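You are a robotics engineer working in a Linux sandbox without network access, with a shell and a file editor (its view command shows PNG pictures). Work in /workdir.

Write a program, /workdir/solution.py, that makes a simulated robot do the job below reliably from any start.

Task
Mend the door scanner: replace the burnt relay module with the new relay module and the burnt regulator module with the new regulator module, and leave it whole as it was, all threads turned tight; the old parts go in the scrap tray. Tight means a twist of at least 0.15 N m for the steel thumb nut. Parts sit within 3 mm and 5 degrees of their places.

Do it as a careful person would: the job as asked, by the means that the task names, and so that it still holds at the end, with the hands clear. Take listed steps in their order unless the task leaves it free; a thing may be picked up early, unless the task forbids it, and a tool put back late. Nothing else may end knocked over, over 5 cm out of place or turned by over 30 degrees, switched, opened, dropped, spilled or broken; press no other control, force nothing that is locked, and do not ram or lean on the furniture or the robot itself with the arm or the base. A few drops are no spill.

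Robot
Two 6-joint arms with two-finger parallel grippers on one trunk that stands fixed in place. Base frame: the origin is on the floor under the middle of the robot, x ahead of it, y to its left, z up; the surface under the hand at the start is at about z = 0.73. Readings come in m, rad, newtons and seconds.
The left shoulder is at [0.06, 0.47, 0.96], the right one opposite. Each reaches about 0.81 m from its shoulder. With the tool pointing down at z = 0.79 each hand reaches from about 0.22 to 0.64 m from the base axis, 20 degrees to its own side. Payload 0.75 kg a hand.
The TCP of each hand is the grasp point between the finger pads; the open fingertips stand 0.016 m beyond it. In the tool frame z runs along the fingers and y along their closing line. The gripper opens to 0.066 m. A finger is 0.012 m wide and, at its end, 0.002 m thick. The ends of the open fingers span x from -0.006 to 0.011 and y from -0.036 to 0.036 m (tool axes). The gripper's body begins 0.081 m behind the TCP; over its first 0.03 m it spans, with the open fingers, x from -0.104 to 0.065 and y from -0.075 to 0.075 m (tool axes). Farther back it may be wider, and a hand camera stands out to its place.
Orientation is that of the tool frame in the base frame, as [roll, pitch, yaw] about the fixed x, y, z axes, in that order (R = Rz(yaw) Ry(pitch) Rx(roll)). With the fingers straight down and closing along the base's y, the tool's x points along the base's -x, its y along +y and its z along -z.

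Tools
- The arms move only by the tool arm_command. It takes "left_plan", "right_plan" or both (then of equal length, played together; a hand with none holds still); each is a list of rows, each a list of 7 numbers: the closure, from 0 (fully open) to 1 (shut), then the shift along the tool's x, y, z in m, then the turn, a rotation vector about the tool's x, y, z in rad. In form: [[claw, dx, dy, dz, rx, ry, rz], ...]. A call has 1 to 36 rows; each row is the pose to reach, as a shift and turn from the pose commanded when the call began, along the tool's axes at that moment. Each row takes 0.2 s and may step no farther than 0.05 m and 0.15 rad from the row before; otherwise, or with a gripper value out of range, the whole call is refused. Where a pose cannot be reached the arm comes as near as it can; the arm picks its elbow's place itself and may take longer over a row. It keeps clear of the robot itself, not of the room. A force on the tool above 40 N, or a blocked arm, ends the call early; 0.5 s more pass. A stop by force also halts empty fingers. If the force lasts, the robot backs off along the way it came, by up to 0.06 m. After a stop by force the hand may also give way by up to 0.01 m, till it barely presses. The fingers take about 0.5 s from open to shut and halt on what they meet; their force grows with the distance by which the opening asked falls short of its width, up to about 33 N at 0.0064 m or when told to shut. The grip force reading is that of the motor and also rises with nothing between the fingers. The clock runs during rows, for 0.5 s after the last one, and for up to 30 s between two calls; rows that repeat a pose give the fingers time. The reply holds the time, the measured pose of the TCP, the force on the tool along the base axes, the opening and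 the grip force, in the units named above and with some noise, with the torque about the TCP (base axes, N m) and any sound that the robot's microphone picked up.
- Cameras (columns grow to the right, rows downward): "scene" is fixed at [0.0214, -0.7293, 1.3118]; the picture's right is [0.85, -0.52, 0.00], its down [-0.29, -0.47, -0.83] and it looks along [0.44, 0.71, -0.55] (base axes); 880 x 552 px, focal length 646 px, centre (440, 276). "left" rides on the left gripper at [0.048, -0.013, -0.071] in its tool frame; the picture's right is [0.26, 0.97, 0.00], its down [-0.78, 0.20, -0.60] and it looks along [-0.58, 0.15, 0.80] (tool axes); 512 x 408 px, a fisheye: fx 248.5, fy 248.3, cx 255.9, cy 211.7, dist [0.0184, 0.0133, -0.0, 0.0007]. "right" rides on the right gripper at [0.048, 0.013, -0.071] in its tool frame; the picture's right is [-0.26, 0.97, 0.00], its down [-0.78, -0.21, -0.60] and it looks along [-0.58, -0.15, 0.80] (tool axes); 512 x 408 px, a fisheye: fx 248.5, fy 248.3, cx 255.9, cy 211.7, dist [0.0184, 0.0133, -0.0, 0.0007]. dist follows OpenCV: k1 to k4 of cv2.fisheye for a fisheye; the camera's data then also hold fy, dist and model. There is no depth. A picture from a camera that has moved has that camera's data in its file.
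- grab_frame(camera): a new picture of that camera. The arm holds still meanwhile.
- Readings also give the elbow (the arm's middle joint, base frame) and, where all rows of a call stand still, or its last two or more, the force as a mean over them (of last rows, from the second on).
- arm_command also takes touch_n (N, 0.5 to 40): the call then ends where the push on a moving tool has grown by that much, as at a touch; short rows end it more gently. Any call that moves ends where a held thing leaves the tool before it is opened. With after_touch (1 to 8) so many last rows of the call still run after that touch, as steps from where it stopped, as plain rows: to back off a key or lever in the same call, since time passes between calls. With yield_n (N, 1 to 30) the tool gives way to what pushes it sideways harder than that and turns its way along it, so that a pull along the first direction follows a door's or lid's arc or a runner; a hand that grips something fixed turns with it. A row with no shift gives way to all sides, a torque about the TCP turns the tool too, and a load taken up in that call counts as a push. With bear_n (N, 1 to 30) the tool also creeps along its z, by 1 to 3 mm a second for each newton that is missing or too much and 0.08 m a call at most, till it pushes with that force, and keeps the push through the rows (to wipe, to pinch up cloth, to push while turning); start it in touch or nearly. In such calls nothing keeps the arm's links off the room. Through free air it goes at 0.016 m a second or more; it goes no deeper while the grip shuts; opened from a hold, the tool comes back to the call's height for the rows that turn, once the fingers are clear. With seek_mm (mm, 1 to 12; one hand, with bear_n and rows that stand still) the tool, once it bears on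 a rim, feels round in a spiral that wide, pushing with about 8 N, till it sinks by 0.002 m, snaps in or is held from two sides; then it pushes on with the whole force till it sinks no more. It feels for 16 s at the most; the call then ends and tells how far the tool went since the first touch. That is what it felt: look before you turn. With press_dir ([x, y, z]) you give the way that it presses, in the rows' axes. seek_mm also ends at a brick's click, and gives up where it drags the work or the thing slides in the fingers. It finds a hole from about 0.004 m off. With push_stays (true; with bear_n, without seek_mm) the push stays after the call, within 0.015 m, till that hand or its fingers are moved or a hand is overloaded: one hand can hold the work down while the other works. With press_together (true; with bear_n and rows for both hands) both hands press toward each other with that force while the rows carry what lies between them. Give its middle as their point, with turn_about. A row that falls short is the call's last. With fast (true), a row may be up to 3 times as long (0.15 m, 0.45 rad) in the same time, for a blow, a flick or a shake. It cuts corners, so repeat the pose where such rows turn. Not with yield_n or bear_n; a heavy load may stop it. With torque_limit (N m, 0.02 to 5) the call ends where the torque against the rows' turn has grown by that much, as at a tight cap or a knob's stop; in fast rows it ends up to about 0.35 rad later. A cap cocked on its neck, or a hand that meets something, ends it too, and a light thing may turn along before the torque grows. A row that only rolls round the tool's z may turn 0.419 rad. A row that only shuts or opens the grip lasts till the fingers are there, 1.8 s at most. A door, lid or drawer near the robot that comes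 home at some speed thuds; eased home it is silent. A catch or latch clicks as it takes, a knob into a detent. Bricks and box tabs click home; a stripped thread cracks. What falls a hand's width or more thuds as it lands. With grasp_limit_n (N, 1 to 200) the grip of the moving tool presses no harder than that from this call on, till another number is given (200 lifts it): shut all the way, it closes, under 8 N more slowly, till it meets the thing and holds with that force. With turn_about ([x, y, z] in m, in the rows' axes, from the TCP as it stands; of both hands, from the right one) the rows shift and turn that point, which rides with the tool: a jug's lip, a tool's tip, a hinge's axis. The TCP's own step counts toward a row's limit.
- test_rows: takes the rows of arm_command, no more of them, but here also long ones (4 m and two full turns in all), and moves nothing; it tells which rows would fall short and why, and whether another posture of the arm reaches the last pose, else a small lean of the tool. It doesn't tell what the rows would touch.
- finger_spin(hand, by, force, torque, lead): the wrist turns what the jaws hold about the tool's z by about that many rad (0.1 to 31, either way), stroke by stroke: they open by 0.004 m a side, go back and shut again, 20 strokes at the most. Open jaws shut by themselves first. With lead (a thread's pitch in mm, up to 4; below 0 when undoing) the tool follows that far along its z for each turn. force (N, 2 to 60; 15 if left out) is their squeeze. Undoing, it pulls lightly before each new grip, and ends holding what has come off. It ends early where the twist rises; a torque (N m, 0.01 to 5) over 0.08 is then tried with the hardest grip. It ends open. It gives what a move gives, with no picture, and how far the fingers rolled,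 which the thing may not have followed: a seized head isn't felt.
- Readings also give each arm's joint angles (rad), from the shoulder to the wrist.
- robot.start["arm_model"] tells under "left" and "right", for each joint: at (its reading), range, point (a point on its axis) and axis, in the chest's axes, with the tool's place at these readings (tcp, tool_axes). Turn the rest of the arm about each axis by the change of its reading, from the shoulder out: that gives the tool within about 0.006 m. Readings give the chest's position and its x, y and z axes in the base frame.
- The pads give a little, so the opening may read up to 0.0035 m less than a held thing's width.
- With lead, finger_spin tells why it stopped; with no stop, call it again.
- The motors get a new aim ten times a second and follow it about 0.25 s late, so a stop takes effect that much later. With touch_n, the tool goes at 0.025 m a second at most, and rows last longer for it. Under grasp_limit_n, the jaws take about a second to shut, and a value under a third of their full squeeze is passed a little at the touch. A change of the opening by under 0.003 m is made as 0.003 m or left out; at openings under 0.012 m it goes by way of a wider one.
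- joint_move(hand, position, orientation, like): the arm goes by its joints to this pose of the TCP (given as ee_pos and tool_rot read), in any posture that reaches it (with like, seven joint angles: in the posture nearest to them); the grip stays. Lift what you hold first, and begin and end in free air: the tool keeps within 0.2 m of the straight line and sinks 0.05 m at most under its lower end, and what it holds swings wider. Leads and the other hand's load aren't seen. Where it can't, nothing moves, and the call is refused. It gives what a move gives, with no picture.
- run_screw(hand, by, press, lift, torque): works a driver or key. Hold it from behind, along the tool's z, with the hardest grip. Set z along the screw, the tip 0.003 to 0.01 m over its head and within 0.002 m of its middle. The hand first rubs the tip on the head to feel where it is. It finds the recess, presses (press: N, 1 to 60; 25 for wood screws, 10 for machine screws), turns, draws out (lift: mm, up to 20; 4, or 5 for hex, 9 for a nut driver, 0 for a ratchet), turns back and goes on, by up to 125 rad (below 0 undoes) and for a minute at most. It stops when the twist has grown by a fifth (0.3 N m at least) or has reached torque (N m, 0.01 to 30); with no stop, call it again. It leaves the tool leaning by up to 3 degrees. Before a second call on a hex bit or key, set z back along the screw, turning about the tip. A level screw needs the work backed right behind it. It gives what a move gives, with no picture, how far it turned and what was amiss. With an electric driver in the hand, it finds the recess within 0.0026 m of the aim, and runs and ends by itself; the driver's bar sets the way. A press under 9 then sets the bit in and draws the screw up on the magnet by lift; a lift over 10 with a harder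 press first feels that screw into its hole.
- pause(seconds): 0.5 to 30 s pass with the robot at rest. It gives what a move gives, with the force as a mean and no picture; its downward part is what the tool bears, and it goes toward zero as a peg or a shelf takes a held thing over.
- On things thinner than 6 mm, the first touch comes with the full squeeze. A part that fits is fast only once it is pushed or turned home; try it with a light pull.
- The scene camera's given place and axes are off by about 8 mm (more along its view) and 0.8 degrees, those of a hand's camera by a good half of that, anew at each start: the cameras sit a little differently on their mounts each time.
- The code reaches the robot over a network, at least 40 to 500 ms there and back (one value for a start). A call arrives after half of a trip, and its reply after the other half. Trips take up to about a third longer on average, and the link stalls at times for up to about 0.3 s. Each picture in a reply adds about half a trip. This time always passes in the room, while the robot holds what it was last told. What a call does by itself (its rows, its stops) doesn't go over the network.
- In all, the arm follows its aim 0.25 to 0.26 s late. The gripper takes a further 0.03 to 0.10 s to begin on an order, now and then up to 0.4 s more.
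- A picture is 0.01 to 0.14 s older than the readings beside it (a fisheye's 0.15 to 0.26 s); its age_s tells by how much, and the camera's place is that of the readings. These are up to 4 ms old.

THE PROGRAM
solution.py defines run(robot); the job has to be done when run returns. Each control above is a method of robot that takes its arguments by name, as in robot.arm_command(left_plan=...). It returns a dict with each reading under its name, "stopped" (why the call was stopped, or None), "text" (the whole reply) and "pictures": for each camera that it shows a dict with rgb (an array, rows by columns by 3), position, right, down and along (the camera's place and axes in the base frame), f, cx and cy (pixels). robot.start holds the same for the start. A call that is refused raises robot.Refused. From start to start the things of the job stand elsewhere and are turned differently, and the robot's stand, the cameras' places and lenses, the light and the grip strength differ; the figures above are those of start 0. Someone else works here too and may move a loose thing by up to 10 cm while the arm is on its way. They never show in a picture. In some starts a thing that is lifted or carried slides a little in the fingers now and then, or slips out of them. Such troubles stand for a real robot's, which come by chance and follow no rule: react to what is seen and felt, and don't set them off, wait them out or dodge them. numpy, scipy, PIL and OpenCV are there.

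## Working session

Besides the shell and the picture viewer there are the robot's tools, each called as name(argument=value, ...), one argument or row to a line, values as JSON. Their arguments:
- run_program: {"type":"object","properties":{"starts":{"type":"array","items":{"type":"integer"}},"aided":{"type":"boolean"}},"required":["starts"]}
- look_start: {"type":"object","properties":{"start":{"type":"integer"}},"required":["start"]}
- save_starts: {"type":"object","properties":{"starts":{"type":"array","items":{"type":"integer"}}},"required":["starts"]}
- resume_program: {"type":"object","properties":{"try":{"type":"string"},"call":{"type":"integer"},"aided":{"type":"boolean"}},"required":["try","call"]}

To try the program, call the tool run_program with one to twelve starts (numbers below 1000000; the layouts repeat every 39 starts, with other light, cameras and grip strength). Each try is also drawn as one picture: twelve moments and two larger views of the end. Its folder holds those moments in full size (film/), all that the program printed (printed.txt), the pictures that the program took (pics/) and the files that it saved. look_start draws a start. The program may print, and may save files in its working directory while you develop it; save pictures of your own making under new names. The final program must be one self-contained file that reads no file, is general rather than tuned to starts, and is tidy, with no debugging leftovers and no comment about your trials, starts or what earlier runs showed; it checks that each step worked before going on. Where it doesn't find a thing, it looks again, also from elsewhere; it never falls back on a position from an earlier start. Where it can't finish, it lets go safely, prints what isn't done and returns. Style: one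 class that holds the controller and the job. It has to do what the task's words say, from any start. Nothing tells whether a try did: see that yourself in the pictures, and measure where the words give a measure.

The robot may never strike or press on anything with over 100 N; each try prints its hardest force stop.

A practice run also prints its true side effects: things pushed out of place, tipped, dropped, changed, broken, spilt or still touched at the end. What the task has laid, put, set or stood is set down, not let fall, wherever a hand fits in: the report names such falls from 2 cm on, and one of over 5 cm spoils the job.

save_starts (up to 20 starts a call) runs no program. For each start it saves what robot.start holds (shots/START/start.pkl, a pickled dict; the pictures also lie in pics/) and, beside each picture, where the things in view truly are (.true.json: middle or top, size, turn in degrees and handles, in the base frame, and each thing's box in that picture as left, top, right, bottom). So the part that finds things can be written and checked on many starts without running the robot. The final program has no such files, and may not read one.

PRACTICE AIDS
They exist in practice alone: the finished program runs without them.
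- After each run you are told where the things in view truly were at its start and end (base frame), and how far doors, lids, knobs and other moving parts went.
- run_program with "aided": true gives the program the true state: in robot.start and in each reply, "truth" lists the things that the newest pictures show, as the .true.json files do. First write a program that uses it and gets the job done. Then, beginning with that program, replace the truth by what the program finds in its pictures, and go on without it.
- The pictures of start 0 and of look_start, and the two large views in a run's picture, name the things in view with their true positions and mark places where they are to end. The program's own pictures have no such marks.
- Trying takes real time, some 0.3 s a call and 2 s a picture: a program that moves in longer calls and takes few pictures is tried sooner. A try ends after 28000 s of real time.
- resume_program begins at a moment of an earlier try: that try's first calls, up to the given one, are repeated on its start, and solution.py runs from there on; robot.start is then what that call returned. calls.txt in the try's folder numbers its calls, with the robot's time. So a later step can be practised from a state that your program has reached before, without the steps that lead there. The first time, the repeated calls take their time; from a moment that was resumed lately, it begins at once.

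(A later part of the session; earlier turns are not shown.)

```bash
cd /workdir && ls && wc -l src/* backup/* && cat src/1_geo.py
```

```text
backup
build.sh
dev.sh
pics
runs
shots
solution.py
src
start0
tools
view
   419 src/1_geo.py
   190 src/2_arm.py
   310 src/3_ctl.py
   479 src/4_job.py
  1276 backup/mend_023.py
  1310 backup/mend_026.py
  1314 backup/mend_030.py
  5298 total
"""Mend the door scanner: swap its two burnt modules for the new ones and close it up again.

The arms are soft and their readings are off, so all fine work goes by the hand cameras: models of the parts are
fitted to the edges in each picture, and one Kalman filter keeps the parts' poses together with the arms' errors.
A hand's pose is that of the point midway between its fingertips.
"""
from itertools import combinations, product
from types import SimpleNamespace

import cv2
import numpy as np
from scipy.linalg import block_diag
from scipy.spatial.transform import Rotation

MM = 0.001
UP = np.array([0.0, 0.0, 1.0])
DOWN = np.diag([-1.0, 1.0, -1.0])
BOARD_TOP = 0.741
BOARD_COLOUR = (110, 125, 140)


# Poses

def turn(vector):
    return Rotation.from_rotvec(vector).as_matrix()


def turn_of(matrix):
    return Rotation.from_matrix(matrix[:3, :3]).as_rotvec()


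def yaw_of(pose):
    return np.arctan2(pose[1, 0] - pose[0, 1], pose[0, 0] + pose[1, 1])


def frame(place=(0, 0, 0), axes=np.eye(3)):
    pose = np.eye(4)
    pose[:3, :3], pose[:3, 3] = axes, place
    return pose


def standing(place, yaw=0.0, height=BOARD_TOP):
    return frame((place[0], place[1], height), turn(yaw * UP))


def inverse(pose):
    return frame(-pose[:3, :3].T @ pose[:3, 3], pose[:3, :3].T)


def apply(pose, points):
    return np.asarray(points) @ pose[:3, :3].T + pose[:3, 3]


def unit(vectors):
    return vectors / (np.linalg.norm(vectors, axis=-1, keepdims=True) + 1e-12)


def nudge(step, pivot):
    """The motion that turns by step[3:] about the pivot and shifts by step[:3]."""
    axes = turn(step[3:])
    return frame(pivot + step[:3] - axes @ pivot, axes)


def moved(pose, shift, twist=(0, 0, 0)):
    return nudge(np.r_[shift, twist], pose[:3, 3]) @ pose


def raised(pose, height):
    return moved(pose, height * UP)


def backed(pose, distance):
    return pose @ frame(-distance * UP)


def tilt_of(pose):
    return np.arccos(np.clip(pose[2, 2], -1, 1))


def difference(goal, pose):
    """The shift and turn, in the outer frame's axes, that lead from a pose to a goal."""
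    return np.r_[goal[:3, 3] - pose[:3, 3], turn_of(goal[:3, :3] @ pose[:3, :3].T)]


def spiral(count, gap):
    """Level shifts that begin with none and spread evenly outward."""
    numbers = np.arange(count)
    return gap * np.sqrt(numbers)[:, None] * np.c_[np.cos(2.4 * numbers), np.sin(2.4 * numbers), 0 * numbers]


def carried(lever):
    """What turns a nudge about one point into the same nudge about a point this far from it."""
    return np.block([[np.eye(3), np.cross(np.eye(3), lever).T], [np.zeros((3, 3)), np.eye(3)]])


# Shapes. A solid is a row: round or not, middle, half sizes, colour, and the weight of its edges in a fit, which is
# negative for bare metal, whose brightness can't be foretold. A body is a pair of solids and their pose.

def block(x, y, across, along, foot, top, colour=(0, 0, 0), weight=1):
    return [0, *(MM * np.array([x, y, (foot + top) / 2, across / 2, along / 2, (top - foot) / 2])), *colour, weight]


def disc(x, y, diameter, foot, top, colour, weight=1):
    return [1, *block(x, y, diameter, diameter, foot, top, colour, weight)[1:]]


def bounds(bodies):
    """The lowest and the highest corner of the upright box round bodies."""
    signs = np.array(list(product((-1, 1), repeat=3)))[:, None]
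    points = np.vstack([apply(pose, solids[:, 1:4] + signs * solids[:, 4:7]).reshape(-1, 3) for solids, pose in bodies])
    return points.min(0), points.max(0)


def gap_between(box, other):
    return np.maximum(other[0] - box[1], box[0] - other[1])[..., :2].max(-1)


def crossings(solids, pose, origins, directions):
    """How far rays go till they enter, and till they leave, the extent of each solid along each of its axes."""
    origin = apply(inverse(pose), origins)[:, None] - solids[:, 1:4]
    way = (directions @ pose[:3, :3] + 1e-12)[:, None]
    middle, half = -origin / way, solids[:, 4:7] / np.abs(way)
    near, far = middle - half, middle + half
    discs = solids[:, 0] == 1
    flat = (way[..., :2] ** 2).sum(-1)
    closest = -(origin[:, discs, :2] * way[..., :2]).sum(-1) / flat
    chord = closest ** 2 - ((origin[:, discs, :2] ** 2).sum(-1) - solids[discs, 4] ** 2) / flat
    chord = np.where(chord > 0, np.sqrt(np.abs(chord)), -np.inf)
    near[:, discs, :2], far[:, discs, :2] = (closest - chord)[..., None], (closest + chord)[..., None]
    return near, far


def cast(eye, directions, bodies):
    """Depth, colour and face number of what rays meet first among bodies."""
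    count = len(directions)
    depth, colour, face = np.full(count, np.inf), np.full((count, 3), BOARD_COLOUR, float), np.full(count, -1)
    for number, (solids, pose) in enumerate(bodies):
        near, far = crossings(solids, pose, eye[None], directions)
        enter = near.max(-1)
        enter[(enter > far.min(-1)) | (enter < 0)] = np.inf
        first, each = enter.argmin(1), np.arange(count)
        side, nearer = near[each, first].argmax(-1), enter[each, first] < depth
        depth[nearer] = enter[each, first][nearer]
        colour[nearer] = (solids[first, 7:10] * np.where(np.abs(pose[2, side]) > 0.7, 1, 0.7)[:, None])[nearer]
        face[nearer] = (1000 * number + 3 * first + side)[nearer]
    return depth, colour, face


def overlap(points, way, bodies, margin=0.0):
    """How far points must go this way to be past all bodies by a margin."""
    most = -np.inf
    for solids, pose in bodies:
        near, far = crossings(solids + margin * np.isin(np.arange(11), (4, 5, 6)), pose, points, way[None])
        most = far.min(-1)[far.min(-1) > near.max(-1)].max(initial=most)
    return most


def outline(solids, eye, spacing):
    """Points, tangents and solid numbers along the edges of solids, as seen from an eye in their frame."""
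    points, tangents, owners = [], [], []
    for number, solid in enumerate(solids):
        middle, half = solid[1:4], solid[4:7]
        step = spacing * np.linalg.norm(middle - eye)
        levels = (1, -1) if half[2] > 0.3 * MM else (1,)
        lines = []
        if solid[0]:
            angle = np.linspace(0, 2 * np.pi, max(10, int(2 * np.pi * half[0] / step)), endpoint=False)
            ring = np.c_[np.cos(angle), np.sin(angle), 0 * angle]
            for level in levels:
                points.append(middle + half * (ring + level * UP))
                tangents.append(np.cross(UP, ring))
            towards = eye - middle
            spread = np.arccos(half[0] / max(half[0], np.hypot(*towards[:2])))
            for angle in np.arctan2(towards[1], towards[0]) + np.array([-spread, spread]):
                lines.append(([np.cos(angle), np.sin(angle), 0], 2))
        else:
            for a in (-1, 1):
                lines += [([0, a, level], 0) for level in levels] + [([a, 0, level], 1) for level in levels]
                lines += [([a, b, 0], 2) for b in (-1, 1)]
        for corner, axis in lines:
            count = min(int(2 * half[axis] / step + 0.3), 40)
            along = (np.arange(count) + 0.7) / (count + 0.4) * 2 - 1
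            points.append(middle + half * (corner + along[:, None] * np.eye(3)[axis]))
            tangents.append(np.tile(np.eye(3)[axis], (count, 1)))
        owners += [number] * (sum(map(len, points)) - len(owners))
    return np.vstack(points), np.vstack(tangents), np.array(owners, int)


def skeleton(bodies):
    """Points along all edges of bodies."""
    return np.vstack([apply(pose, outline(solids, 10 * UP, 0.0008)[0]) for solids, pose in bodies] + [np.zeros((0, 3))])


def struts(corners, count):
    """Points along the lines between all corners of a convex shape."""
    return np.vstack([np.linspace(first, last, count) for first, last in combinations(corners, 2)])


def lying(solids, tilt):
    """The pose in which solids, tilted by this rotation vector, rest on the origin."""
    points = skeleton([(solids, frame(axes=turn(tilt)))])
    return frame(-np.r_[(points.min(0) + points.max(0))[:2] / 2, points[:, 2].min()], turn(tilt))


# Pictures

def project(lens, points):
    """Pixels of points given in a fisheye's frame."""
    side = np.hypot(points[:, 0], points[:, 1]) + 1e-12
    angle = np.arctan2(side, points[:, 2])
    radius = angle * np.polyval([*lens["dist"][::-1], 1], angle ** 2)
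    return points[:, :2] * (radius / side)[:, None] * [lens["f"], lens["fy"]] + [lens["cx"], lens["cy"]]


def rays(lens, pixels):
    """Unit rays in a fisheye's frame through pixels."""
    flat = (pixels - [lens["cx"], lens["cy"]]) / [lens["f"], lens["fy"]]
    angle = radius = np.linalg.norm(flat, axis=1) + 1e-12
    for _ in range(8):
        angle = radius / np.polyval([*lens["dist"][::-1], 1], angle ** 2)
    return np.c_[flat * (np.sin(angle) / radius)[:, None], np.cos(angle)]


def pixels_of(view, points):
    return project(view.lens, apply(inverse(view.pose), points))


def tone(rgb):
    """Log colours, with brightness counting less than hue so that shadows matter little."""
    logs = np.log(np.asarray(rgb, np.float32) + 12)
    return logs - 0.6 * logs.mean(-1, keepdims=True)


def sample(image, pixels):
    pixels = pixels.astype(np.float32)
    return cv2.remap(image, pixels[..., 0], pixels[..., 1], cv2.INTER_LINEAR, borderMode=cv2.BORDER_REPLICATE)


def contrast(change, expected):
    """The part of a change of tone that is as expected, and the size expected; where none is, any change will do."""
    size, grey = np.linalg.norm(expected, axis=-1), expected.mean(-1, keepdims=True)
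    hue = expected - grey
    way = unit(hue + grey * np.minimum(grey ** 2 / ((hue ** 2).mean(-1, keepdims=True) + 1e-9), 1))
    along = np.where(size > 0, (change * way).sum(-1), np.linalg.norm(change, axis=-1))
    return along, np.where(size > 0, np.minimum(size, 0.7), 0.3)


def edges_seen(view, bodies, others, spacing=0.016):
    """The bodies' edge points that the view should show, with the change of tone expected across each."""
    eye, found = view.pose[:3, 3], []
    for number, (solids, pose) in enumerate(bodies):
        point, tangent, owner = outline(solids, apply(inverse(pose), eye), spacing)
        found.append((apply(pose, point), tangent @ pose[:3, :3].T, 1000 * number + 3 * owner, solids[owner, 10]))
    points, tangents, owners, weights = map(np.concatenate, zip(*found))
    pixels = pixels_of(view, points)
    along = pixels_of(view, points + MM * tangents) - pixels
    normals, reach = unit(along[:, ::-1] * [1, -1]), np.linalg.norm(points - eye, axis=1)
    beside = pixels + np.array([-2.2, -0.15, 0.15, 2.2])[:, None, None] * normals
    depth, colour, face = cast(eye, rays(view.lens, beside.reshape(-1, 2)) @ view.pose[:3, :3].T, bodies + others)
    depth, colour, face = depth.reshape(4, -1), colour.reshape(4, -1, 3), face.reshape(4, -1)
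    own = ((face >= owners) & (face < owners + 3) & (np.abs(depth - reach) < 2 * MM))[1:3].any(0)
    change = (tone(colour[2]) - tone(colour[1])) * (weights > 0)[:, None]
    alone = np.abs(colour[[0, 3]] - colour[[1, 2]]).max((0, 2)) < 1
    size = np.where(weights < 0, 1, np.linalg.norm(change, axis=1))
    weights = np.abs(weights) * np.where(alone, 1, 0.3) * np.minimum(size / 0.4, 1) ** 2
    keep = own & (face[1] != face[2]) & (size > 0.05)
    keep &= (sample(view.clear, pixels[None])[0] > 0) & (np.linalg.norm(along, axis=1) * reach > 0.06)
    return SimpleNamespace(points=points[keep], normals=normals[keep], change=change[keep], owners=owners[keep],
                           weights=weights[keep])


def edges_of(view, bodies, others):
    """The edges of bodies that move as one among others, as a function of their motion."""
    return lambda motion: edges_seen(view, [(solids, motion @ pose) for solids, pose in bodies], others)


def slopes(view, points, pivot):
    """Pixels of points, and how they shift with each part of a nudge."""
    pixels = pixels_of(view, points)
    shifted = [pixels_of(view, apply(nudge(step, pivot), points)) for step in 1e-5 * np.eye(6)]
    return pixels, (np.stack(shifted, -1) - pixels[..., None]) / 1e-5


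def measure(view, edges, pixels, span):
    """How far along its normal each edge lies from its pixel, and how clearly it shows."""
    steps = np.arange(-span - 2, span + 2.1, 0.5)
    each = np.arange(len(pixels))
    line = pixels[:, None] + steps[:, None] * edges.normals[:, None]
    aside = edges.normals[:, None, ::-1] * [1, -1]
    profile = sum(sample(view.rgb, line + k * aside) for k in (-1, 0, 1)) / 3
    change = tone(profile[:, 4:]) - tone(profile[:, :-4])
    response, size = contrast(change, edges.change[:, None])
    match = response / (np.linalg.norm(change, axis=2) + 1e-6)
    peak = (response[:, 1:-1] >= response[:, :-2]) & (response[:, 1:-1] >= response[:, 2:])
    clarity = (np.clip(response / (0.03 + 0.35 * size), 0, 1) * np.clip(2 * match - 0.5, 0, 1))[:, 1:-1] * peak
    best = (clarity * np.exp(-0.5 * (steps[3:-3] / span) ** 2)).argmax(1)
    local = profile[each[:, None], np.clip(best[:, None] + 3 + np.arange(-5, 6), 0, len(steps) - 1)]
    rise = np.einsum("nsc,nc->ns", np.diff(local, axis=1), unit(local[:, 8] - local[:, 2]))
    rise = np.clip(rise - 0.3 * rise.max(1, keepdims=True), 0, None) ** 2
    offset = steps[best + 3] + (rise * (np.arange(-4.5, 5) / 2)).sum(1) / (rise.sum(1) + 1e-9)
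    return offset, clarity[each, best]


def search(view, edges, pivot, root):
    """The nudge, among those that the spread allows, that lays the edges best on the picture."""
    rng = np.random.default_rng(0)
    pixels, slope = slopes(view, edges.points, pivot)
    width = np.sqrt(((slope @ root) ** 2).sum((1, 2)).mean())
    best, scale = np.zeros((1, 6)), 1.0
    while width * scale > 1.2:
        blur = np.clip(width * scale / 5, 1, 3)
        tries = best[rng.integers(len(best), size=1000)] + scale * rng.normal(size=(1000, 6))
        tries[:len(best)] = best
        few = rng.permutation(len(pixels))[:200]
        smooth = cv2.GaussianBlur(view.tones, (0, 0), blur)
        spots = pixels[few] + np.tensordot(tries @ root.T, slope[few], (1, 2))
        across = (0.7 + blur) * edges.normals[few]
        response, size = contrast(sample(smooth, spots + across) - sample(smooth, spots - across), edges.change[few])
        score = np.clip(response / (0.03 + 0.5 * size), -0.2, 1) @ edges.weights[few] / edges.weights[few].sum()
        best = tries[np.argsort(0.004 * (tries ** 2).sum(1) - score)[:15]]
        scale *= 0.55
    return root @ best[0]


def share_of(edges, found):
    """The share of edges found, in which the few short ones that fix a long thing's place count as much as the rest."""
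    moments = [(edges.normals.T * weights) @ edges.normals + 0.03 * weights.sum() * np.eye(2)
               for weights in (edges.weights * found, edges.weights)]
    return np.sqrt(np.linalg.det(moments[0]) / np.linalg.det(moments[1]))


def fit(view, model, pivot, root, motion=None):
    """Move a model till its edges lie on the view's picture, beginning with the given motion or with a search.

    root is a square root of the covariance of the nudge about the pivot. Returns the motion, the share of the edges
    found in place (None if they are out of sight), and the covariance that is left.
    """
    unseen = np.eye(4), None, root @ root.T
    if motion is None:
        edges = model(np.eye(4))
        if len(edges.points) < 12:
            return unseen
        motion = nudge(search(view, edges, pivot, root), pivot)
    for spans in ((4, 3, 3), (2.5, 2, 2)):
        edges, start = model(motion), inverse(motion)
        if len(edges.points) < 12:
            return unseen
        for span in spans:
            pixels, slope = slopes(view, apply(motion @ start, edges.points), apply(motion, pivot))
            offsets, found = measure(view, edges, pixels, span)
            rows = np.einsum("ni,nij->nj", edges.normals, slope) @ root
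            gone = np.linalg.solve(root, np.r_[apply(motion, pivot) - pivot, turn_of(motion)])
            step = np.zeros(6)
            for _ in range(5):
                weighted = rows.T * edges.weights * found / (1 + ((offsets - rows @ step) / (0.35 * span)) ** 2) ** 2
                normal = weighted @ rows + np.eye(6)
                step = np.linalg.solve(normal, weighted @ offsets - gone)
            motion = nudge(root @ step, apply(motion, pivot)) @ motion
    return motion, share_of(edges, found * (np.abs(offsets - rows @ step) < 1)), root @ np.linalg.inv(normal) @ root.T


def resemblance(view, bodies, others):
    """The correlation between the picture's colours and those expected of bodies and what lies round them."""
    corners = pixels_of(view, np.array(list(product(*zip(*bounds(bodies))))))
    pixels = np.array(list(product(*np.linspace(corners.min(0), corners.max(0), 30).T)))
    pixels = pixels[sample(view.clear, pixels[None])[0] > 0]
    if len(pixels) < 200:
        return 0
    colours = cast(view.pose[:3, 3], rays(view.lens, pixels) @ view.pose[:3, :3].T, bodies + others)[1]
    expected, seen = (unit((tones - tones.mean(0)).ravel()) for tones in (tone(colours), sample(view.tones, pixels[None])[0]))
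    return expected @ seen


def grain(tones):
    """How clearly and in which direction tones change, whichever side is the brighter."""
    rows, columns = np.gradient(tones, axis=(0, 1))
    doubled = ((rows + 1j * columns) ** 2).sum(2)
    return np.dstack([doubled.real, doubled.imag]) / (np.abs(doubled)[..., None] + 0.001)


def correlate(image, pattern):
    return sum(cv2.filter2D(image[..., k], -1, pattern[..., k]) for k in range(image.shape[2]))


def look_alikes(view, bodies, area, level, count):
    """Scores and poses of the spots in an area, this far over the board, that look most like the bodies from above."""
    cell, eye = np.linalg.norm(bounds(bodies)[1][:2]) / 12, 50 * UP
    across = cell * np.arange(-16, 17)
    directions = unit(np.array(list(product(across, across, [0]))) - eye)
    depth, _, face = cast(eye, directions, bodies)
    height = BOARD_TOP + level + eye[2] - np.median(depth[face >= 0])
    xs, ys = (np.arange(first - 8 * cell, last + 8 * cell, cell) for first, last in zip(*area))
    grid = np.stack(np.meshgrid(xs, ys, [height], indexing="ij"), -1)[:, :, 0]
    pixels = pixels_of(view, grid.reshape(-1, 3)).reshape(len(xs), len(ys), 2)
    clear = sample(view.clear, pixels) > 0
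    if not clear.any():
        return []
    tones = sample(cv2.GaussianBlur(view.tones, (0, 0), 0.3 * view.lens["f"] * cell / (view.pose[2, 3] - height)), pixels)
    lines = grain(tones) * clear[..., None]
    tones = (tones - np.median(tones[clear], axis=0)) * clear[..., None]
    yaws, scores = np.arange(24) * np.pi / 12, []
    for yaw in yaws:
        _, colour, face = cast(eye, directions @ turn(yaw * UP), bodies)
        support = cv2.dilate((face >= 0).reshape(33, 33).astype(np.float32), np.ones((7, 7)))
        support /= support.sum()
        pattern = cv2.GaussianBlur(tone(colour).reshape(33, 33, 3), (0, 0), 0.6)
        drawing = grain(pattern)
        pattern -= np.tensordot(support, pattern)
        own = np.tensordot(support, pattern ** 2).sum()
        seen = cv2.filter2D((tones ** 2).sum(2), -1, support) - (cv2.filter2D(tones, -1, support) ** 2).sum(2)
        scores.append(correlate(tones, support[..., None] * pattern) / np.sqrt(own * (seen + 0.2 * own))
                      + correlate(lines, drawing) / np.linalg.norm(drawing, axis=2).sum())
    best, found = np.max(scores, 0) * clear, []
    while len(found) < count and best.max() > 0.3:
        spot = np.unravel_index(best.argmax(), best.shape)
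        yaw = yaws[np.argmax([score[spot] for score in scores])]
        found.append((best[spot], standing(grid[spot], yaw, BOARD_TOP + level)))
        best[np.linalg.norm(grid - grid[spot], axis=2) < 8 * cell] = 0
    return found
```

```bash
cd /workdir && cat src/2_arm.py
```

```text
# The arms

JOINTS = [0, 1, 3, 4, 5, 6]
TIPS = frame((0.0033, 0, 0.0163))
WRIST = np.array([-0.0033, 0, -0.2163])
OPEN = 0.066
MOUNTS = {"left": frame((0.0447, -0.0128, -0.0871), turn((-0.544, -0.4188, 1.2642))),
          "right": frame((0.0447, 0.0128, -0.0871), turn((-0.4485, -0.5824, 1.7594)))}
FINGER_EDGES = MM * np.array([[(2.7, 0.1, 0.1), (-2.9, 0, -0.1)], [(-6, 0.3, -3.2), (-24.5, 5.4, -55.2)],
                              [(13.1, 18, -39.4), (5.5, 2.8, -2.6)]])
FINGER_HULLS = [MM * np.array([(5.7, 0, 0.7), (5.7, 2, 0.7), (-5.3, 0, 0.7), (-28, 6, -66), (16, 23, -51), (16, 4, -51)]),
                MM * np.array([(x, y, z) for x, z in ((15, -40), (22, -49), (21, -62), (7, -94), (-27, -94), (-27, -66))
                               for y in (3, 30)])]
# The fronts of the gripper's rail, of the box that stands out on one side and of the camera on the other
BODY_FACES = [MM * np.array(list(product(xs, (-y, y), [z])))
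              for xs, y, z in (((-32, 32), 75, -95), ((-105, -32), 25, -105), ((25, 62), 35, -69))]
# An arm's errors: its stand (6), its joints' zeros (6), their sag (4) and its camera's mount (6)
ERROR_SPREAD = np.array([0.01] * 3 + [0.004, 0.004, 0.05] + [0.02] * 3 + [0.04] * 3 + [0.02] * 4
                        + [0.004, 0.003, 0.005] + [0.005] * 3)
WOBBLE = np.array([0.0004] * 3 + [0.003] * 3)
# By joint: N m for each rad of lag, the lag that friction causes, and how much that lag varies
STIFFNESS = np.array([80, 330, 230, 50, 100, 10])
SLACK = np.array([0.002, 0.014, 0.006, 0.002, 0.004, 0.004])
JERK = np.array([0.001, 0.002, 0.004, 0.002, 0.003, 0.003])


def forward(arm, angles):
    """The hand's pose at these joint angles, and its Jacobian."""
    motion, axes, points = np.eye(4), [], []
    for axis, point, axes_turned in zip(arm.axes, arm.points, turn(arm.axes * (angles - arm.rest)[:, None])):
        axes.append(motion[:3, :3] @ axis)
        points.append(apply(motion, point))
        motion = motion @ frame(point - axes_turned @ point, axes_turned)
    pose = motion @ arm.tips
    return pose, np.c_[np.cross(axes, pose[:3, 3] - points), axes].T


def stretch(arm, pose):
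    """The way from the shoulder to the wrist."""
    return apply(pose, WRIST) - arm.points[1]


def solve(arm, goal, angles):
    """Joint angles near the given ones that bring the hand nearest to a goal."""
    way = stretch(arm, goal)
    goal = moved(goal, unit(way) * min(0, 0.597 - np.linalg.norm(way)))
    for _ in range(40):
        pose, slope = forward(arm, angles)
        step = np.linalg.solve(slope.T @ slope + 1e-5 * np.eye(6), slope.T @ difference(goal, pose))
        angles = angles + step * min(1, 0.4 / (np.abs(step).max() + 1e-12))
        angles[2] = max(angles[2], 0.22)
        if np.abs(step).max() < 1e-5:
            break
    return angles


def true_pose(arm, angles, errors):
    """Where the hand truly is at these joint readings, given the arm's errors."""
    pose, slope = forward(arm, angles)
    lever = slope[2] + np.cross(slope[3:].T, -0.116 * pose[:3, 2])[:, 2]
    sag = np.r_[0, errors[12:16] * lever[1:5], 0]
    return nudge(errors[:6], np.array([0.45, 0, 0.78])) @ forward(arm, angles + errors[6:12] + sag)[0]


def mount(hand, errors):
    return moved(MOUNTS[hand.name], errors[16:19], errors[19:22])


def camera_pose(picture):
    axes = np.array([picture["right"], picture["down"], picture["along"]]).T
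    return frame(picture["position"], Rotation.from_matrix(axes).as_matrix())


def finger_edges(view, pose, width):
    """The fingers' outline, as a function of their motion."""
    points, tangents = [], []
    for side in (1, -1):
        for (first, last), count in zip(FINGER_EDGES * [1, side, 1] + [0, side * width / 2, 0], (5, 22, 18)):
            points.append(np.linspace(first, last, count))
            tangents.append(np.tile(side * unit(first - last), (count, 1)))
    points, tangents = np.vstack(points), np.vstack(tangents)
    along = pixels_of(view, apply(pose, points + MM * tangents)) - pixels_of(view, apply(pose, points))
    change = np.tile(tone([130, 135, 140]) - tone([45, 45, 45]), (len(points), 1))
    return lambda motion: SimpleNamespace(points=apply(motion @ pose, points), normals=unit(along[:, ::-1] * [1, -1]),
                                          change=change, weights=np.ones(len(points)))


def hand_points(*widths):
    """Points all over the hand, with its fingers at each of these widths."""
    finger = np.vstack([struts(FINGER_HULLS[0], 13), struts(FINGER_HULLS[1][::2] + [0, 0.027, 0], 3)])
    return np.vstack([(finger + [0, width / 2, 0]) * [1, side, 1] for width, side in product(widths, (1, -1))]
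                     + [struts(face, 12) for face in BODY_FACES])


def grasp_at(point, yaw, lean):
    """The pose of a hand that points down at a point, turned by yaw and leaning about its closing line."""
    return frame(point + 5 * MM * abs(np.sin(lean)) * UP, turn(yaw * UP) @ turn((0, lean, 0)) @ DOWN)


# The parts, in mm. pinches: the pairs of faces by which the fingers can take a part, the usual one first; seat: its
# place on the back plate; mouth: how far over its seat it first meets its studs or sockets; keyed: its ends differ.

def part(solids, pinches=(), seat=(0, 0, 0), mouth=0, weight=0, keyed=False):
    return dict(solids=np.array(solids, float), pinches=pinches, seat=frame(MM * np.array(seat)), mouth=MM * mouth,
                weight=weight, keyed=keyed)


def pinch(middle, width, twist):
    return SimpleNamespace(pose=frame(MM * np.array(middle), turn(twist) @ DOWN), width=MM * width)


ACROSS, ALONG, EDGEWAYS = (0, 0, np.pi / 2), (0, 0, 0), (np.pi / 2, 0, 0)


def module(solids, top, across, along, y):
    return part(solids, [top, pinch((0, 0, 8.8), along, ALONG), pinch((0, 0, 8.8), across, ACROSS)], (0, y, 10), 7.8, keyed=True)


def relay(board, cube, weight):
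    return module([block(0, 0, 26, 48, 8, 9.6, board, weight), block(2, 0, 15.6, 20, 9.6, 23.8, cube, weight),
                   block(0, 18.5, 8.1, 5.6, 0, 8, BLACK, weight), block(0, -18.5, 13.2, 5.6, 0, 8, BLACK, weight)],
                  pinch((2, 0, 18), 15.6, ACROSS), 26, 48, 28)


def regulator(board, sink, can, weight):
    return module([block(0, 0, 24, 42, 8, 9.6, board, weight), block(2, 3, 15, 18, 9.6, 24, sink, -0.3 * weight),
                   disc(3.1, -13, 7.5, 9.6, 20.5, can, 0.5 * weight), block(0, 15.5, 15.7, 5.6, 0, 8, BLACK, weight),
                   block(0, -15.5, 5.6, 5.6, 0, 8, BLACK, weight)], pinch((2, 3, 18), 15, ACROSS), 24, 42, -29)


def holes(top):
    return [disc(0, y, 7, top, top + 0.1, (40, 40, 40), 2) for y in (-66, 66)]


def thumb_nut(y):
    return part([disc(0, 0, 23.3, 4.3, 14, STEEL, -0.5), disc(0, 0, 12, 0, 4.3, STEEL, -0.3)]
                + [disc(0, 0, 6.45, z, z + 0.1, (60, 60, 60), 2) for z in (14, -0.1)],
                [pinch((0, 0, 9), 22.8, yaw * UP) for yaw in np.arange(4) * np.pi / 4], (0, y, 60), 11)


BLACK, CHARRED, STEEL, RED, ORANGE = (25, 25, 25), (45, 42, 42), (150, 150, 155), (190, 45, 45), (220, 110, 30)
SOCKETS = ((46.5, 12.3), (9.5, 17), (-13.5, 19.9), (-44.5, 9.5))
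PARTS = {
    "scanner": part([block(0, 0, 76, 196, 0, 6, (160, 170, 190)), block(0, 0, 46, 114, 6, 9.6, (20, 100, 60))]
                    + [disc(0, y, 5.2, 6, 71, STEEL, -0.3) for y in (-66, 66)]
                    + [block(0, y, across, 9, 9.6, 17.5, (45, 45, 48)) for y, across in SOCKETS],
                    [pinch((0, 0, 43), 58, ACROSS)], weight=6.4),
    "burnt relay": relay((70, 45, 42), CHARRED, 0.3),
    "burnt regulator": regulator((70, 60, 42), CHARRED, CHARRED, 0.3),
    "new relay": relay((170, 30, 35), (45, 75, 190), 1),
    "new regulator": regulator((200, 165, 40), STEEL, (70, 70, 130), 1),
    "clamp": part([block(0, 0, 18, 148, 29, 33, ORANGE), block(0, 0, 15, 90, 33, 39, ORANGE, 0.5)]
                  + [disc(0, y, 12, 0, 29, ORANGE, 0.5) for y in (-66, 66)] + holes(33),
                  [pinch((0, 0, 33), 18, ACROSS)] + [pinch((0, y, 9), 12, ALONG) for y in (-66, 66)], (0, 0, 6), 65),
    "coil board": part([block(0, 0, 44, 152, 7, 9, (35, 60, 160)), block(0, 0, 14, 24, 9, 14.2, (175, 175, 160))]
                       + [disc(0, y, 12, 0, 7, BLACK, 0) for y in (-66, 66)] + holes(9),
                       [pinch((0, 0, 13.5), 14, ACROSS), pinch((0, 0, 13.5), 24, ALONG), pinch((0, 0, 8), 44, ACROSS)]
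                       + [pinch((0, y, 2), 12, ALONG) for y in (-66, 66)], (0, 0, 39), 32),
    "cover": part([block(0, 0, 58, 170, 0, 54, (215, 215, 205)), block(0, 0, 44, 90, 54, 54.1, (35, 60, 100))] + holes(54),
                  [pinch((0, 0, 44), 58, ACROSS), pinch((0, 0, 27), 54, EDGEWAYS)], (0, 0, 6), 13.7),
    "left nut": thumb_nut(66),
    "right nut": thumb_nut(-66),
    "scrap tray": part([block(0, 0, 94, 144, 0, 4, RED, 0.3)] + [block(x, 0, 3, 150, 0, 28, RED) for x in (-48.5, 48.5)]
                       + [block(0, y, 100, 3, 0, 28, RED) for y in (-73.5, 73.5)]),
}
# The board round the scanner's place with the table under it, and the leaflet that leans behind it
SURROUNDINGS = [(np.array([block(-12, 0, 325, 800, -11, 0), block(0, 0, 2000, 2000, -200, -11)]), np.eye(4)),
                (np.array([block(0, 0, 20, 600, 0, 330)]), frame((0.165, 0, -0.011), turn((0, 0.61, 0))))]
PITCH = 1 * MM
THREAD = 6 * MM
TIGHT = 0.15

# The work
AREA = np.array([[0.2, -0.55], [0.64, 0.55]])
BOARD = np.array([[-0.165, -0.39], [0.135, 0.39]])
WORK_X = 0.375
FLAT = np.array([1, 1, 0, 0, 0, 12.0])
IN_HAND = np.array([0.002, 0.0004, 0.0015, 0.012, 0.04, 0.012])
SURE = 0.35
MARGIN = 0.012
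ROLL = 2.8
LEAN = 0.48
DEPTH = 0.005
CROWDED = 10
# How a fallen part may lie, the likeliest ways first, and how high over the board
RESTS = [(0, 0, 0), (0, 1.65, 0), (0, np.pi, 0), (0, 0.8, 0), (0, 2.4, 0), (0.5, 0, 0), (1.3, 0, 0), (2.4, 0, 0)]
LEVELS = [0, 0.03, 0.06]
FIRM, LIGHT = 200, 14
```

```bash
cd /workdir && cat src/3_ctl.py
```

```text
class Mender:
    """The controller and the job. A step that goes wrong raises RuntimeError and is tried again with free hands."""

    def __init__(self, robot):
        self.robot = robot
        self.doubt = np.zeros((0, 0))
        self.hands = [self.new_hand(name) for name in ("left", "right")]
        self.things = {name: self.new_thing(name) for name in PARTS}
        self.scanner, self.tray = self.things["scanner"], self.things["scrap tray"]
        for thing in self.things.values():
            if thing.mouth and not thing.name.startswith("new"):
                thing.parent, thing.lost = self.scanner, False
        self.home = self.work_place = None
        self.sounds = ""
        self.read(robot.start)
        for hand in self.hands:
            hand.command = hand.reading
            hand.skew = camera_pose(robot.start["pictures"][hand.name])[:3, 3] - (hand.reading @ MOUNTS[hand.name])[:3, 3]

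    # What is known: the errors of both arms and the pose of each thing on what carries it

    def new_state(self, spread):
        self.doubt = block_diag(self.doubt, np.diag(spread ** 2))
        return slice(len(self.doubt) - len(spread), len(self.doubt))

    def new_hand(self, name):
        start = self.robot.start
        model, chest = start["arm_model"][name], frame(start["chest position"], np.array(start["chest axes"]).T)
        tool = frame(model["tcp"], Rotation.from_matrix(np.array(model["tool_axes"]).T).as_matrix())
        points = apply(chest, np.array(model["point"])[JOINTS])
        side = np.sign(points[0, 1])
        signs = np.array([-side, 1, 1, -side, 1, -side])
        arm = SimpleNamespace(rest=signs * np.array(model["at"])[JOINTS], points=points, signs=signs, tips=chest @ tool @ TIPS,
                              axes=signs[:, None] * unit(np.array(model["axis"])[JOINTS] @ chest[:3, :3].T))
        return SimpleNamespace(name=name, arm=arm, side=side, parent=None, opening=OPEN, resting=False,
                               errors=np.zeros(22), at=self.new_state(ERROR_SPREAD), lag=np.c_[np.zeros(6), SLACK],
                               lag_doubt=np.array([np.diag([1, 0.1]) * (slack + 0.003) ** 2 for slack in SLACK]))

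    def new_thing(self, name):
        return SimpleNamespace(name=name, local=PARTS[name]["seat"], parent=None, lost=True,
                               at=self.new_state(np.zeros(6)), **PARTS[name])

    def pose(self, item):
        if item is None:
            return np.eye(4)
        if hasattr(item, "arm"):
            return true_pose(item.arm, item.angles, item.errors)
        return self.pose(item.parent) @ item.local

    def camera(self, hand, errors):
        return true_pose(hand.arm, hand.angles, errors) @ mount(hand, errors)

    def rides(self, thing, carrier):
        return thing is carrier or (thing is not None and self.rides(thing.parent, carrier))

    def bodies(self, carrier, pose=None):
        """The bodies of all that rides on a carrier, where it is or if it had this pose."""
        motion = np.eye(4) if pose is None else pose @ inverse(self.pose(carrier))
        return [(each.solids, motion @ self.pose(each)) for each in self.things.values() if self.rides(each, carrier)]

    def others(self, *carriers):
        return [(each.solids, self.pose(each)) for each in self.things.values()
                if not (each.lost or getattr(each.parent, "lost", False) or any(self.rides(each, one) for one in carriers))]

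    def held(self, hand):
        return next((thing for thing in self.things.values() if thing.parent is hand), None)

    def loosen(self, thing, spread, pivot=None):
        """Allow for a thing having shifted and turned by so much along and about its carrier's axes."""
        root = np.diag(spread) if pivot is None else carried(thing.local[:3, 3] - pivot) @ np.diag(spread)
        self.doubt[thing.at, thing.at] += root @ root.T

    def attach(self, thing, parent, local, spread, pivot=None):
        thing.parent, thing.local = parent, local
        self.doubt[thing.at], self.doubt[:, thing.at] = 0, 0
        self.loosen(thing, spread, pivot)

    def sway(self, item, pivot, pose_at=None):
        """How an item is nudged about a pivot by each of the filter's states."""
        if item is None:
            return np.zeros((6, len(self.doubt)))
        slope = self.sway(item.parent, pivot)
        if hasattr(item, "arm"):
            pose_at = pose_at or (lambda errors: true_pose(item.arm, item.angles, errors))
            pose = pose_at(item.errors)
            own = np.array([difference(pose_at(item.errors + step), pose) for step in 1e-5 * np.eye(22)]).T / 1e-5
        else:
            pose, own = self.pose(item), np.kron(np.eye(2), self.pose(item.parent)[:3, :3])
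        slope[:, item.at] += carried(pivot - pose[:3, 3]) @ own
        return slope

    def read(self, reply):
        self.sounds += reply.get("heard", "")
        for hand in self.hands:
            place, angles, joints, hand.force, hand.torque, hand.width = (reply[f"{hand.name}_{key}"] for key in (
                "ee_pos", "tool_rot", "joint angles", "wrist_force", "wrist_torque", "width"))
            reading = frame(place, Rotation.from_euler("xyz", angles).as_matrix()) @ TIPS
            self.note(hand, reading, hand.arm.signs * np.array(joints)[JOINTS])
        return reply

    @staticmethod
    def note(hand, reading, angles):
        """Take the joint angles that agree best with both the joints' and the tool's readings."""
        pose, slope = forward(hand.arm, angles)
        weighted = slope.T * [100, 100, 100, 2, 2, 2]
        hand.angles = angles + np.linalg.solve(weighted @ slope + 0.3 * np.eye(6), weighted @ difference(reading, pose))
        hand.reading = reading

    # Seeing

    def view_of(self, hand, picture):
        self.note(hand, moved(camera_pose(picture), -hand.skew) @ inverse(MOUNTS[hand.name]), hand.angles)
        rgb = picture["rgb"].astype(np.float32)
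        clear = np.pad(np.ones((len(rgb) - 8, rgb.shape[1] - 8), np.uint8), 4)
        rows, columns = np.indices(clear.shape)
        clear[np.hypot(columns - picture["cx"], rows - picture["cy"]) > 1.09 * picture["f"]] = 0
        for side, hull in product((1, -1), FINGER_HULLS):
            corners = apply(inverse(mount(hand, hand.errors)), (hull + [0, hand.width / 2, 0]) * [1, side, 1])
            dense = np.linspace(corners[:, None], corners[None], 6).reshape(-1, 3)
            shape = cv2.convexHull(project(picture, dense).round().astype(np.int32))
            cv2.fillConvexPoly(clear, shape, 0)
            cv2.polylines(clear, [shape], True, 0, 5)
        return SimpleNamespace(hand=hand, rgb=rgb, tones=tone(rgb), lens=picture, clear=clear,
                               pose=self.camera(hand, hand.errors))

    def look(self, hand):
        return self.view_of(hand, self.robot.grab_frame(camera=hand.name)["pictures"][hand.name])

    def learn(self, view, item, model, least, guess=None):
        """Fit the edges of what rides on an item to the view and, if enough are found, correct all that this tells of."""
        hand, pivot = view.hand, self.pose(item)[:3, 3]
        slope = self.sway(item, pivot) - self.sway(hand, pivot, lambda errors: self.camera(hand, errors))
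        wobble = carried(pivot - self.pose(hand)[:3, 3]) * WOBBLE * (0.2 if self.rides(item, hand) else 1)
        spread = slope @ self.doubt @ slope.T + wobble @ wobble.T
        motion, share, left = fit(view, model, pivot, np.linalg.cholesky(spread), guess)
        if (share or 0) < least:
            return False
        gain = self.doubt @ slope.T @ np.linalg.inv(spread)
        step = gain @ np.r_[apply(motion, pivot) - pivot, turn_of(motion)]
        self.doubt = self.doubt - gain @ (spread - left) @ gain.T
        for each in self.hands:
            each.errors = each.errors + step[each.at]
        for each in self.things.values():
            each.local = moved(each.local, *np.split(step[each.at], 2))
        view.pose = self.camera(hand, hand.errors)
        return True

    def see_fingers(self, view):
        return self.learn(view, view.hand, finger_edges(view, self.pose(view.hand), view.hand.width), 0.6)

    def see(self, view, thing, guess=None):
        """Whether the view shows a thing about where it should be."""
        return self.learn(view, thing, edges_of(view, self.bodies(thing), self.others(thing)), SURE, guess)

    def match(self, view, thing, pose, spread):
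        """The share of a thing's edges that the view shows near a pose, and the pose in which it shows them."""
        model = edges_of(view, self.bodies(thing, pose), self.others(thing))
        motion, share, _ = fit(view, model, pose[:3, 3], np.diag(spread))
        return share or 0, motion @ pose

    def either_way(self, view, thing, pose, spread):
        """The best match of a thing near a pose or turned end for end; one with like ends keeps the way it faced."""
        poses = [pose, pose @ frame(axes=turn(np.pi * UP))]
        if not thing.hold[0]:
            poses = [max(poses, key=lambda each: each[:3, 0] @ self.pose(thing)[:3, 0])]
        return max((self.match(view, thing, each, spread) for each in poses), key=lambda found: found[0])

    def find(self, view, thing):
        """Look for a thing all over the board as far as the view shows it."""
        bodies = self.bodies(thing, np.eye(4))
        size = np.linalg.norm(bounds(bodies)[1][:2])
        spread = [size / 8, size / 8, 0.008, 0.05, 0.05, 0.12]
        found = [self.either_way(view, thing, pose, spread) for pose in look_alikes(view, bodies, AREA)]
        share, pose = max((each for each in found if resemblance(view, self.bodies(thing, each[1]), self.others(thing)) > 0.5),
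                          key=lambda each: each[0], default=(0, None))
        if share < 0.45:
            return False
        if thing.lost:
            ray = pose[:3, 3] - view.pose[:3, 3]
            place = pose[:3, 3] + ray * (BOARD_TOP - pose[2, 3]) / ray[2]
            askew = np.array([0, 0, 0.005, 0.15, 0.15, 0]) * (size < 0.05)
            self.attach(thing, None, standing(place, yaw_of(pose)), 0.015 * FLAT + askew)
        seen = self.see(view, thing, pose @ inverse(self.pose(thing)))
        thing.lost &= not seen
        return seen

    # Moving

    def angles_for(self, hand, goal, angles):
        """The joint readings, near the given ones, at which the hand truly has this pose."""
        for _ in range(2):
            told = forward(hand.arm, angles)[0]
            angles = solve(hand.arm, goal @ inverse(true_pose(hand.arm, angles, hand.errors)) @ told, angles)
        return angles

    def posture(self, hand, goal):
        """The joint readings for a goal anywhere in reach, with the elbow up and the wrist's roll in its range."""
        way = stretch(hand.arm, goal)
        angles = np.array([np.arctan2(way[1], way[0]), 0.5, 1.3, 0, 1.3, 0])
        angles[5] = yaw_of(forward(hand.arm, angles)[0][:3, :3].T @ goal[:3, :3])
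        angles = self.angles_for(hand, goal, angles)
        angles[5] = (angles[5] + np.pi) % (2 * np.pi) - np.pi
        return angles

    def upright(self, hand, point, roll):
        """The pose that points straight down at a point with the wrist at this roll."""
        pose = frame(point, DOWN)
        return moved(pose, np.zeros(3), (self.posture(hand, pose)[5] - roll) * UP)

    def send(self, hand, commands, **options):
        """Run the hand through these commanded poses, a row each."""
        steps = [TIPS @ inverse(hand.command) @ command @ inverse(TIPS) for command in commands]
        rows = [[float(value) for value in (1 - hand.opening / OPEN, *step[:3, 3], *turn_of(step))] for step in steps]
        reply = self.read(self.robot.arm_command(**{f"{hand.name}_plan": rows}, **options))
        hand.command, hand.resting = hand.reading if reply["stopped"] else commands[-1], False
        if reply["stopped"] and "torque_limit" not in options:
            raise RuntimeError(f"the {hand.name} hand was stopped: {reply['stopped']}")
        return reply

    def follow(self, hand, path, free=True, lift=0, **options):
        """Lead the joints through these angles, each commanded ahead by as much as friction and a load hold it back.

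        In free air, where the joints come to rest shows how much that is.
        """
        start, last, ways, commands = hand.angles, hand.angles, np.zeros(6), []
        lift += getattr(self.held(hand), "weight", 0)
        for angles in path:
            moves = np.abs(angles - last) > 0.4 * JERK
            ways, last = np.where(moves, np.sign(angles - last), ways), np.where(moves, angles, last)
            aim = angles + hand.lag[:, 0] + hand.lag[:, 1] * ways + lift * forward(hand.arm, angles)[1][2] / STIFFNESS
            commands.append(forward(hand.arm, aim)[0])
        calls = int(max(len(path) / 36, np.abs(path[-1] - start).sum() / 2.9)) + 1
        for rows in np.array_split(np.array(commands), calls):
            reply = self.send(hand, rows, fast=True, **options)
            if reply["stopped"]:
                return reply
        for joint in np.flatnonzero(ways * (free and not lift)):
            row, doubt = np.array([1, ways[joint]]), hand.lag_doubt[joint]
            doubt += np.diag([0.1 + 4 * np.linalg.norm(last[:5] - start[:5]), 0.02]) * JERK[joint] ** 2
            gain = doubt @ row / (row @ doubt @ row + JERK[joint] ** 2)
            hand.lag[joint] += gain * (aim[joint] - hand.angles[joint] - row @ hand.lag[joint])
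            doubt -= np.outer(gain, row @ doubt)
        return reply

    def line(self, hand, goal, pace=0.025, sweep=0.28):
        """Joint angles along a straight line of the fingertips, the hand turning as the joints would turn it."""
        first, last, start = hand.angles, self.posture(hand, goal), self.pose(hand)[:3, 3]
        count = int(max(np.linalg.norm(goal[:3, 3] - start) / pace, np.linalg.norm(last - first) / sweep)) + 1
        path = []
        for share in np.r_[np.arange(1, count) / count, 1 - 0.3 / count, 1]:
            angles = first + share * (last - first)
            axes = true_pose(hand.arm, angles, hand.errors)[:3, :3]
            path.append(self.angles_for(hand, frame(start + share * (goal[:3, 3] - start), axes), angles))
        return path + path[-1:]

    def go(self, hand, goal, pace=0.025, sweep=0.28, **options):
        return self.follow(hand, self.line(hand, goal, pace, sweep), **options)

    def settle(self, hand, goal, near=0.0007, point=np.zeros(3)):
        """Bring a point of the hand to where it would be at the goal, with the least motion of the joints."""
        goal, tolerance = goal @ frame(point), near * np.array([1, 1, 1.6, 20, 20, 10])
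        if np.linalg.norm(difference(goal, self.pose(hand) @ frame(point)) / tolerance) > 6:
            self.go(hand, goal @ frame(-point), pace=0.015)
        for _ in range(7):
            pose = self.pose(hand)
            miss = difference(goal, pose @ frame(point)) / tolerance
            if np.linalg.norm(miss) < 1.2:
                break
            slope = carried(pose[:3, :3] @ point) @ forward(hand.arm, hand.angles)[1] / tolerance[:, None]
            step = np.linalg.solve(slope.T @ slope + np.diag(0.02 / JERK ** 2), slope.T @ miss)
            self.follow(hand, [hand.angles + step] * 2)

    def sink(self, hand, depth):
        """Lower the hand by its shoulder alone, so that no other joint's lag can lead it astray."""
        step = np.eye(6)[1] * depth / -forward(hand.arm, hand.angles)[1][2, 1]
        self.follow(hand, [hand.angles + share * step for share in (0.3, 0.65, 1, 1)], free=False)

    def grip(self, hand, opening, squeeze=FIRM):
        hand.opening = min(opening, OPEN)
        self.send(hand, [hand.command] * 2, grasp_limit_n=squeeze)

    def overlap(self, own, poses, others, margin):
        """How much higher bodies that go through these poses must be to pass over the others."""
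        points = np.vstack([apply(pose, outline(solids, 10 * UP, 0.0015)[0]) for solids, pose in own])
        points = np.vstack([apply(pose, points) for pose in poses])
        most = BOARD_TOP + margin - points[:, 2].min()
        for solids, pose in others:
            local = apply(inverse(pose), points)[:, None]
            over = (np.abs(local[..., :2] - solids[:, 1:3]) < solids[:, 4:6] + margin).all(-1)
            most = (solids[:, 3] + solids[:, 6] + margin - local[..., 2])[over].max(initial=most)
        return most

    def travel(self, hand, goal):
        """Bring the hand and its load to a goal, or as near over it as keeps them above all things on the way."""
        start = self.pose(hand)
        poses = [start] + [true_pose(hand.arm, angles, hand.errors) for angles in self.line(hand, goal)]
        own = [(hand_solids(max(hand.width, hand.opening)), np.eye(4))] + self.bodies(hand, np.eye(4))
        level = self.overlap(own, [raised(pose, -pose[2, 3]) for pose in poses], self.others(hand), MARGIN)
        if level > start[2, 3] + 2 * MM:
            self.go(hand, raised(start, level - start[2, 3]), pace=0.01 if self.held(hand) else 0.02)
        self.go(hand, raised(goal, max(0, level - goal[2, 3])), pace=0.01 if self.scanner.parent is hand else 0.025)

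    def rest(self, hand):
        if not hand.resting:
            self.travel(hand, frame((0.33, 0.3 * hand.side, BOARD_TOP + 0.17), DOWN))
            hand.resting = True

    def make_way_for(self, hand):
        self.rest(self.hands[hand is self.hands[0]])
```

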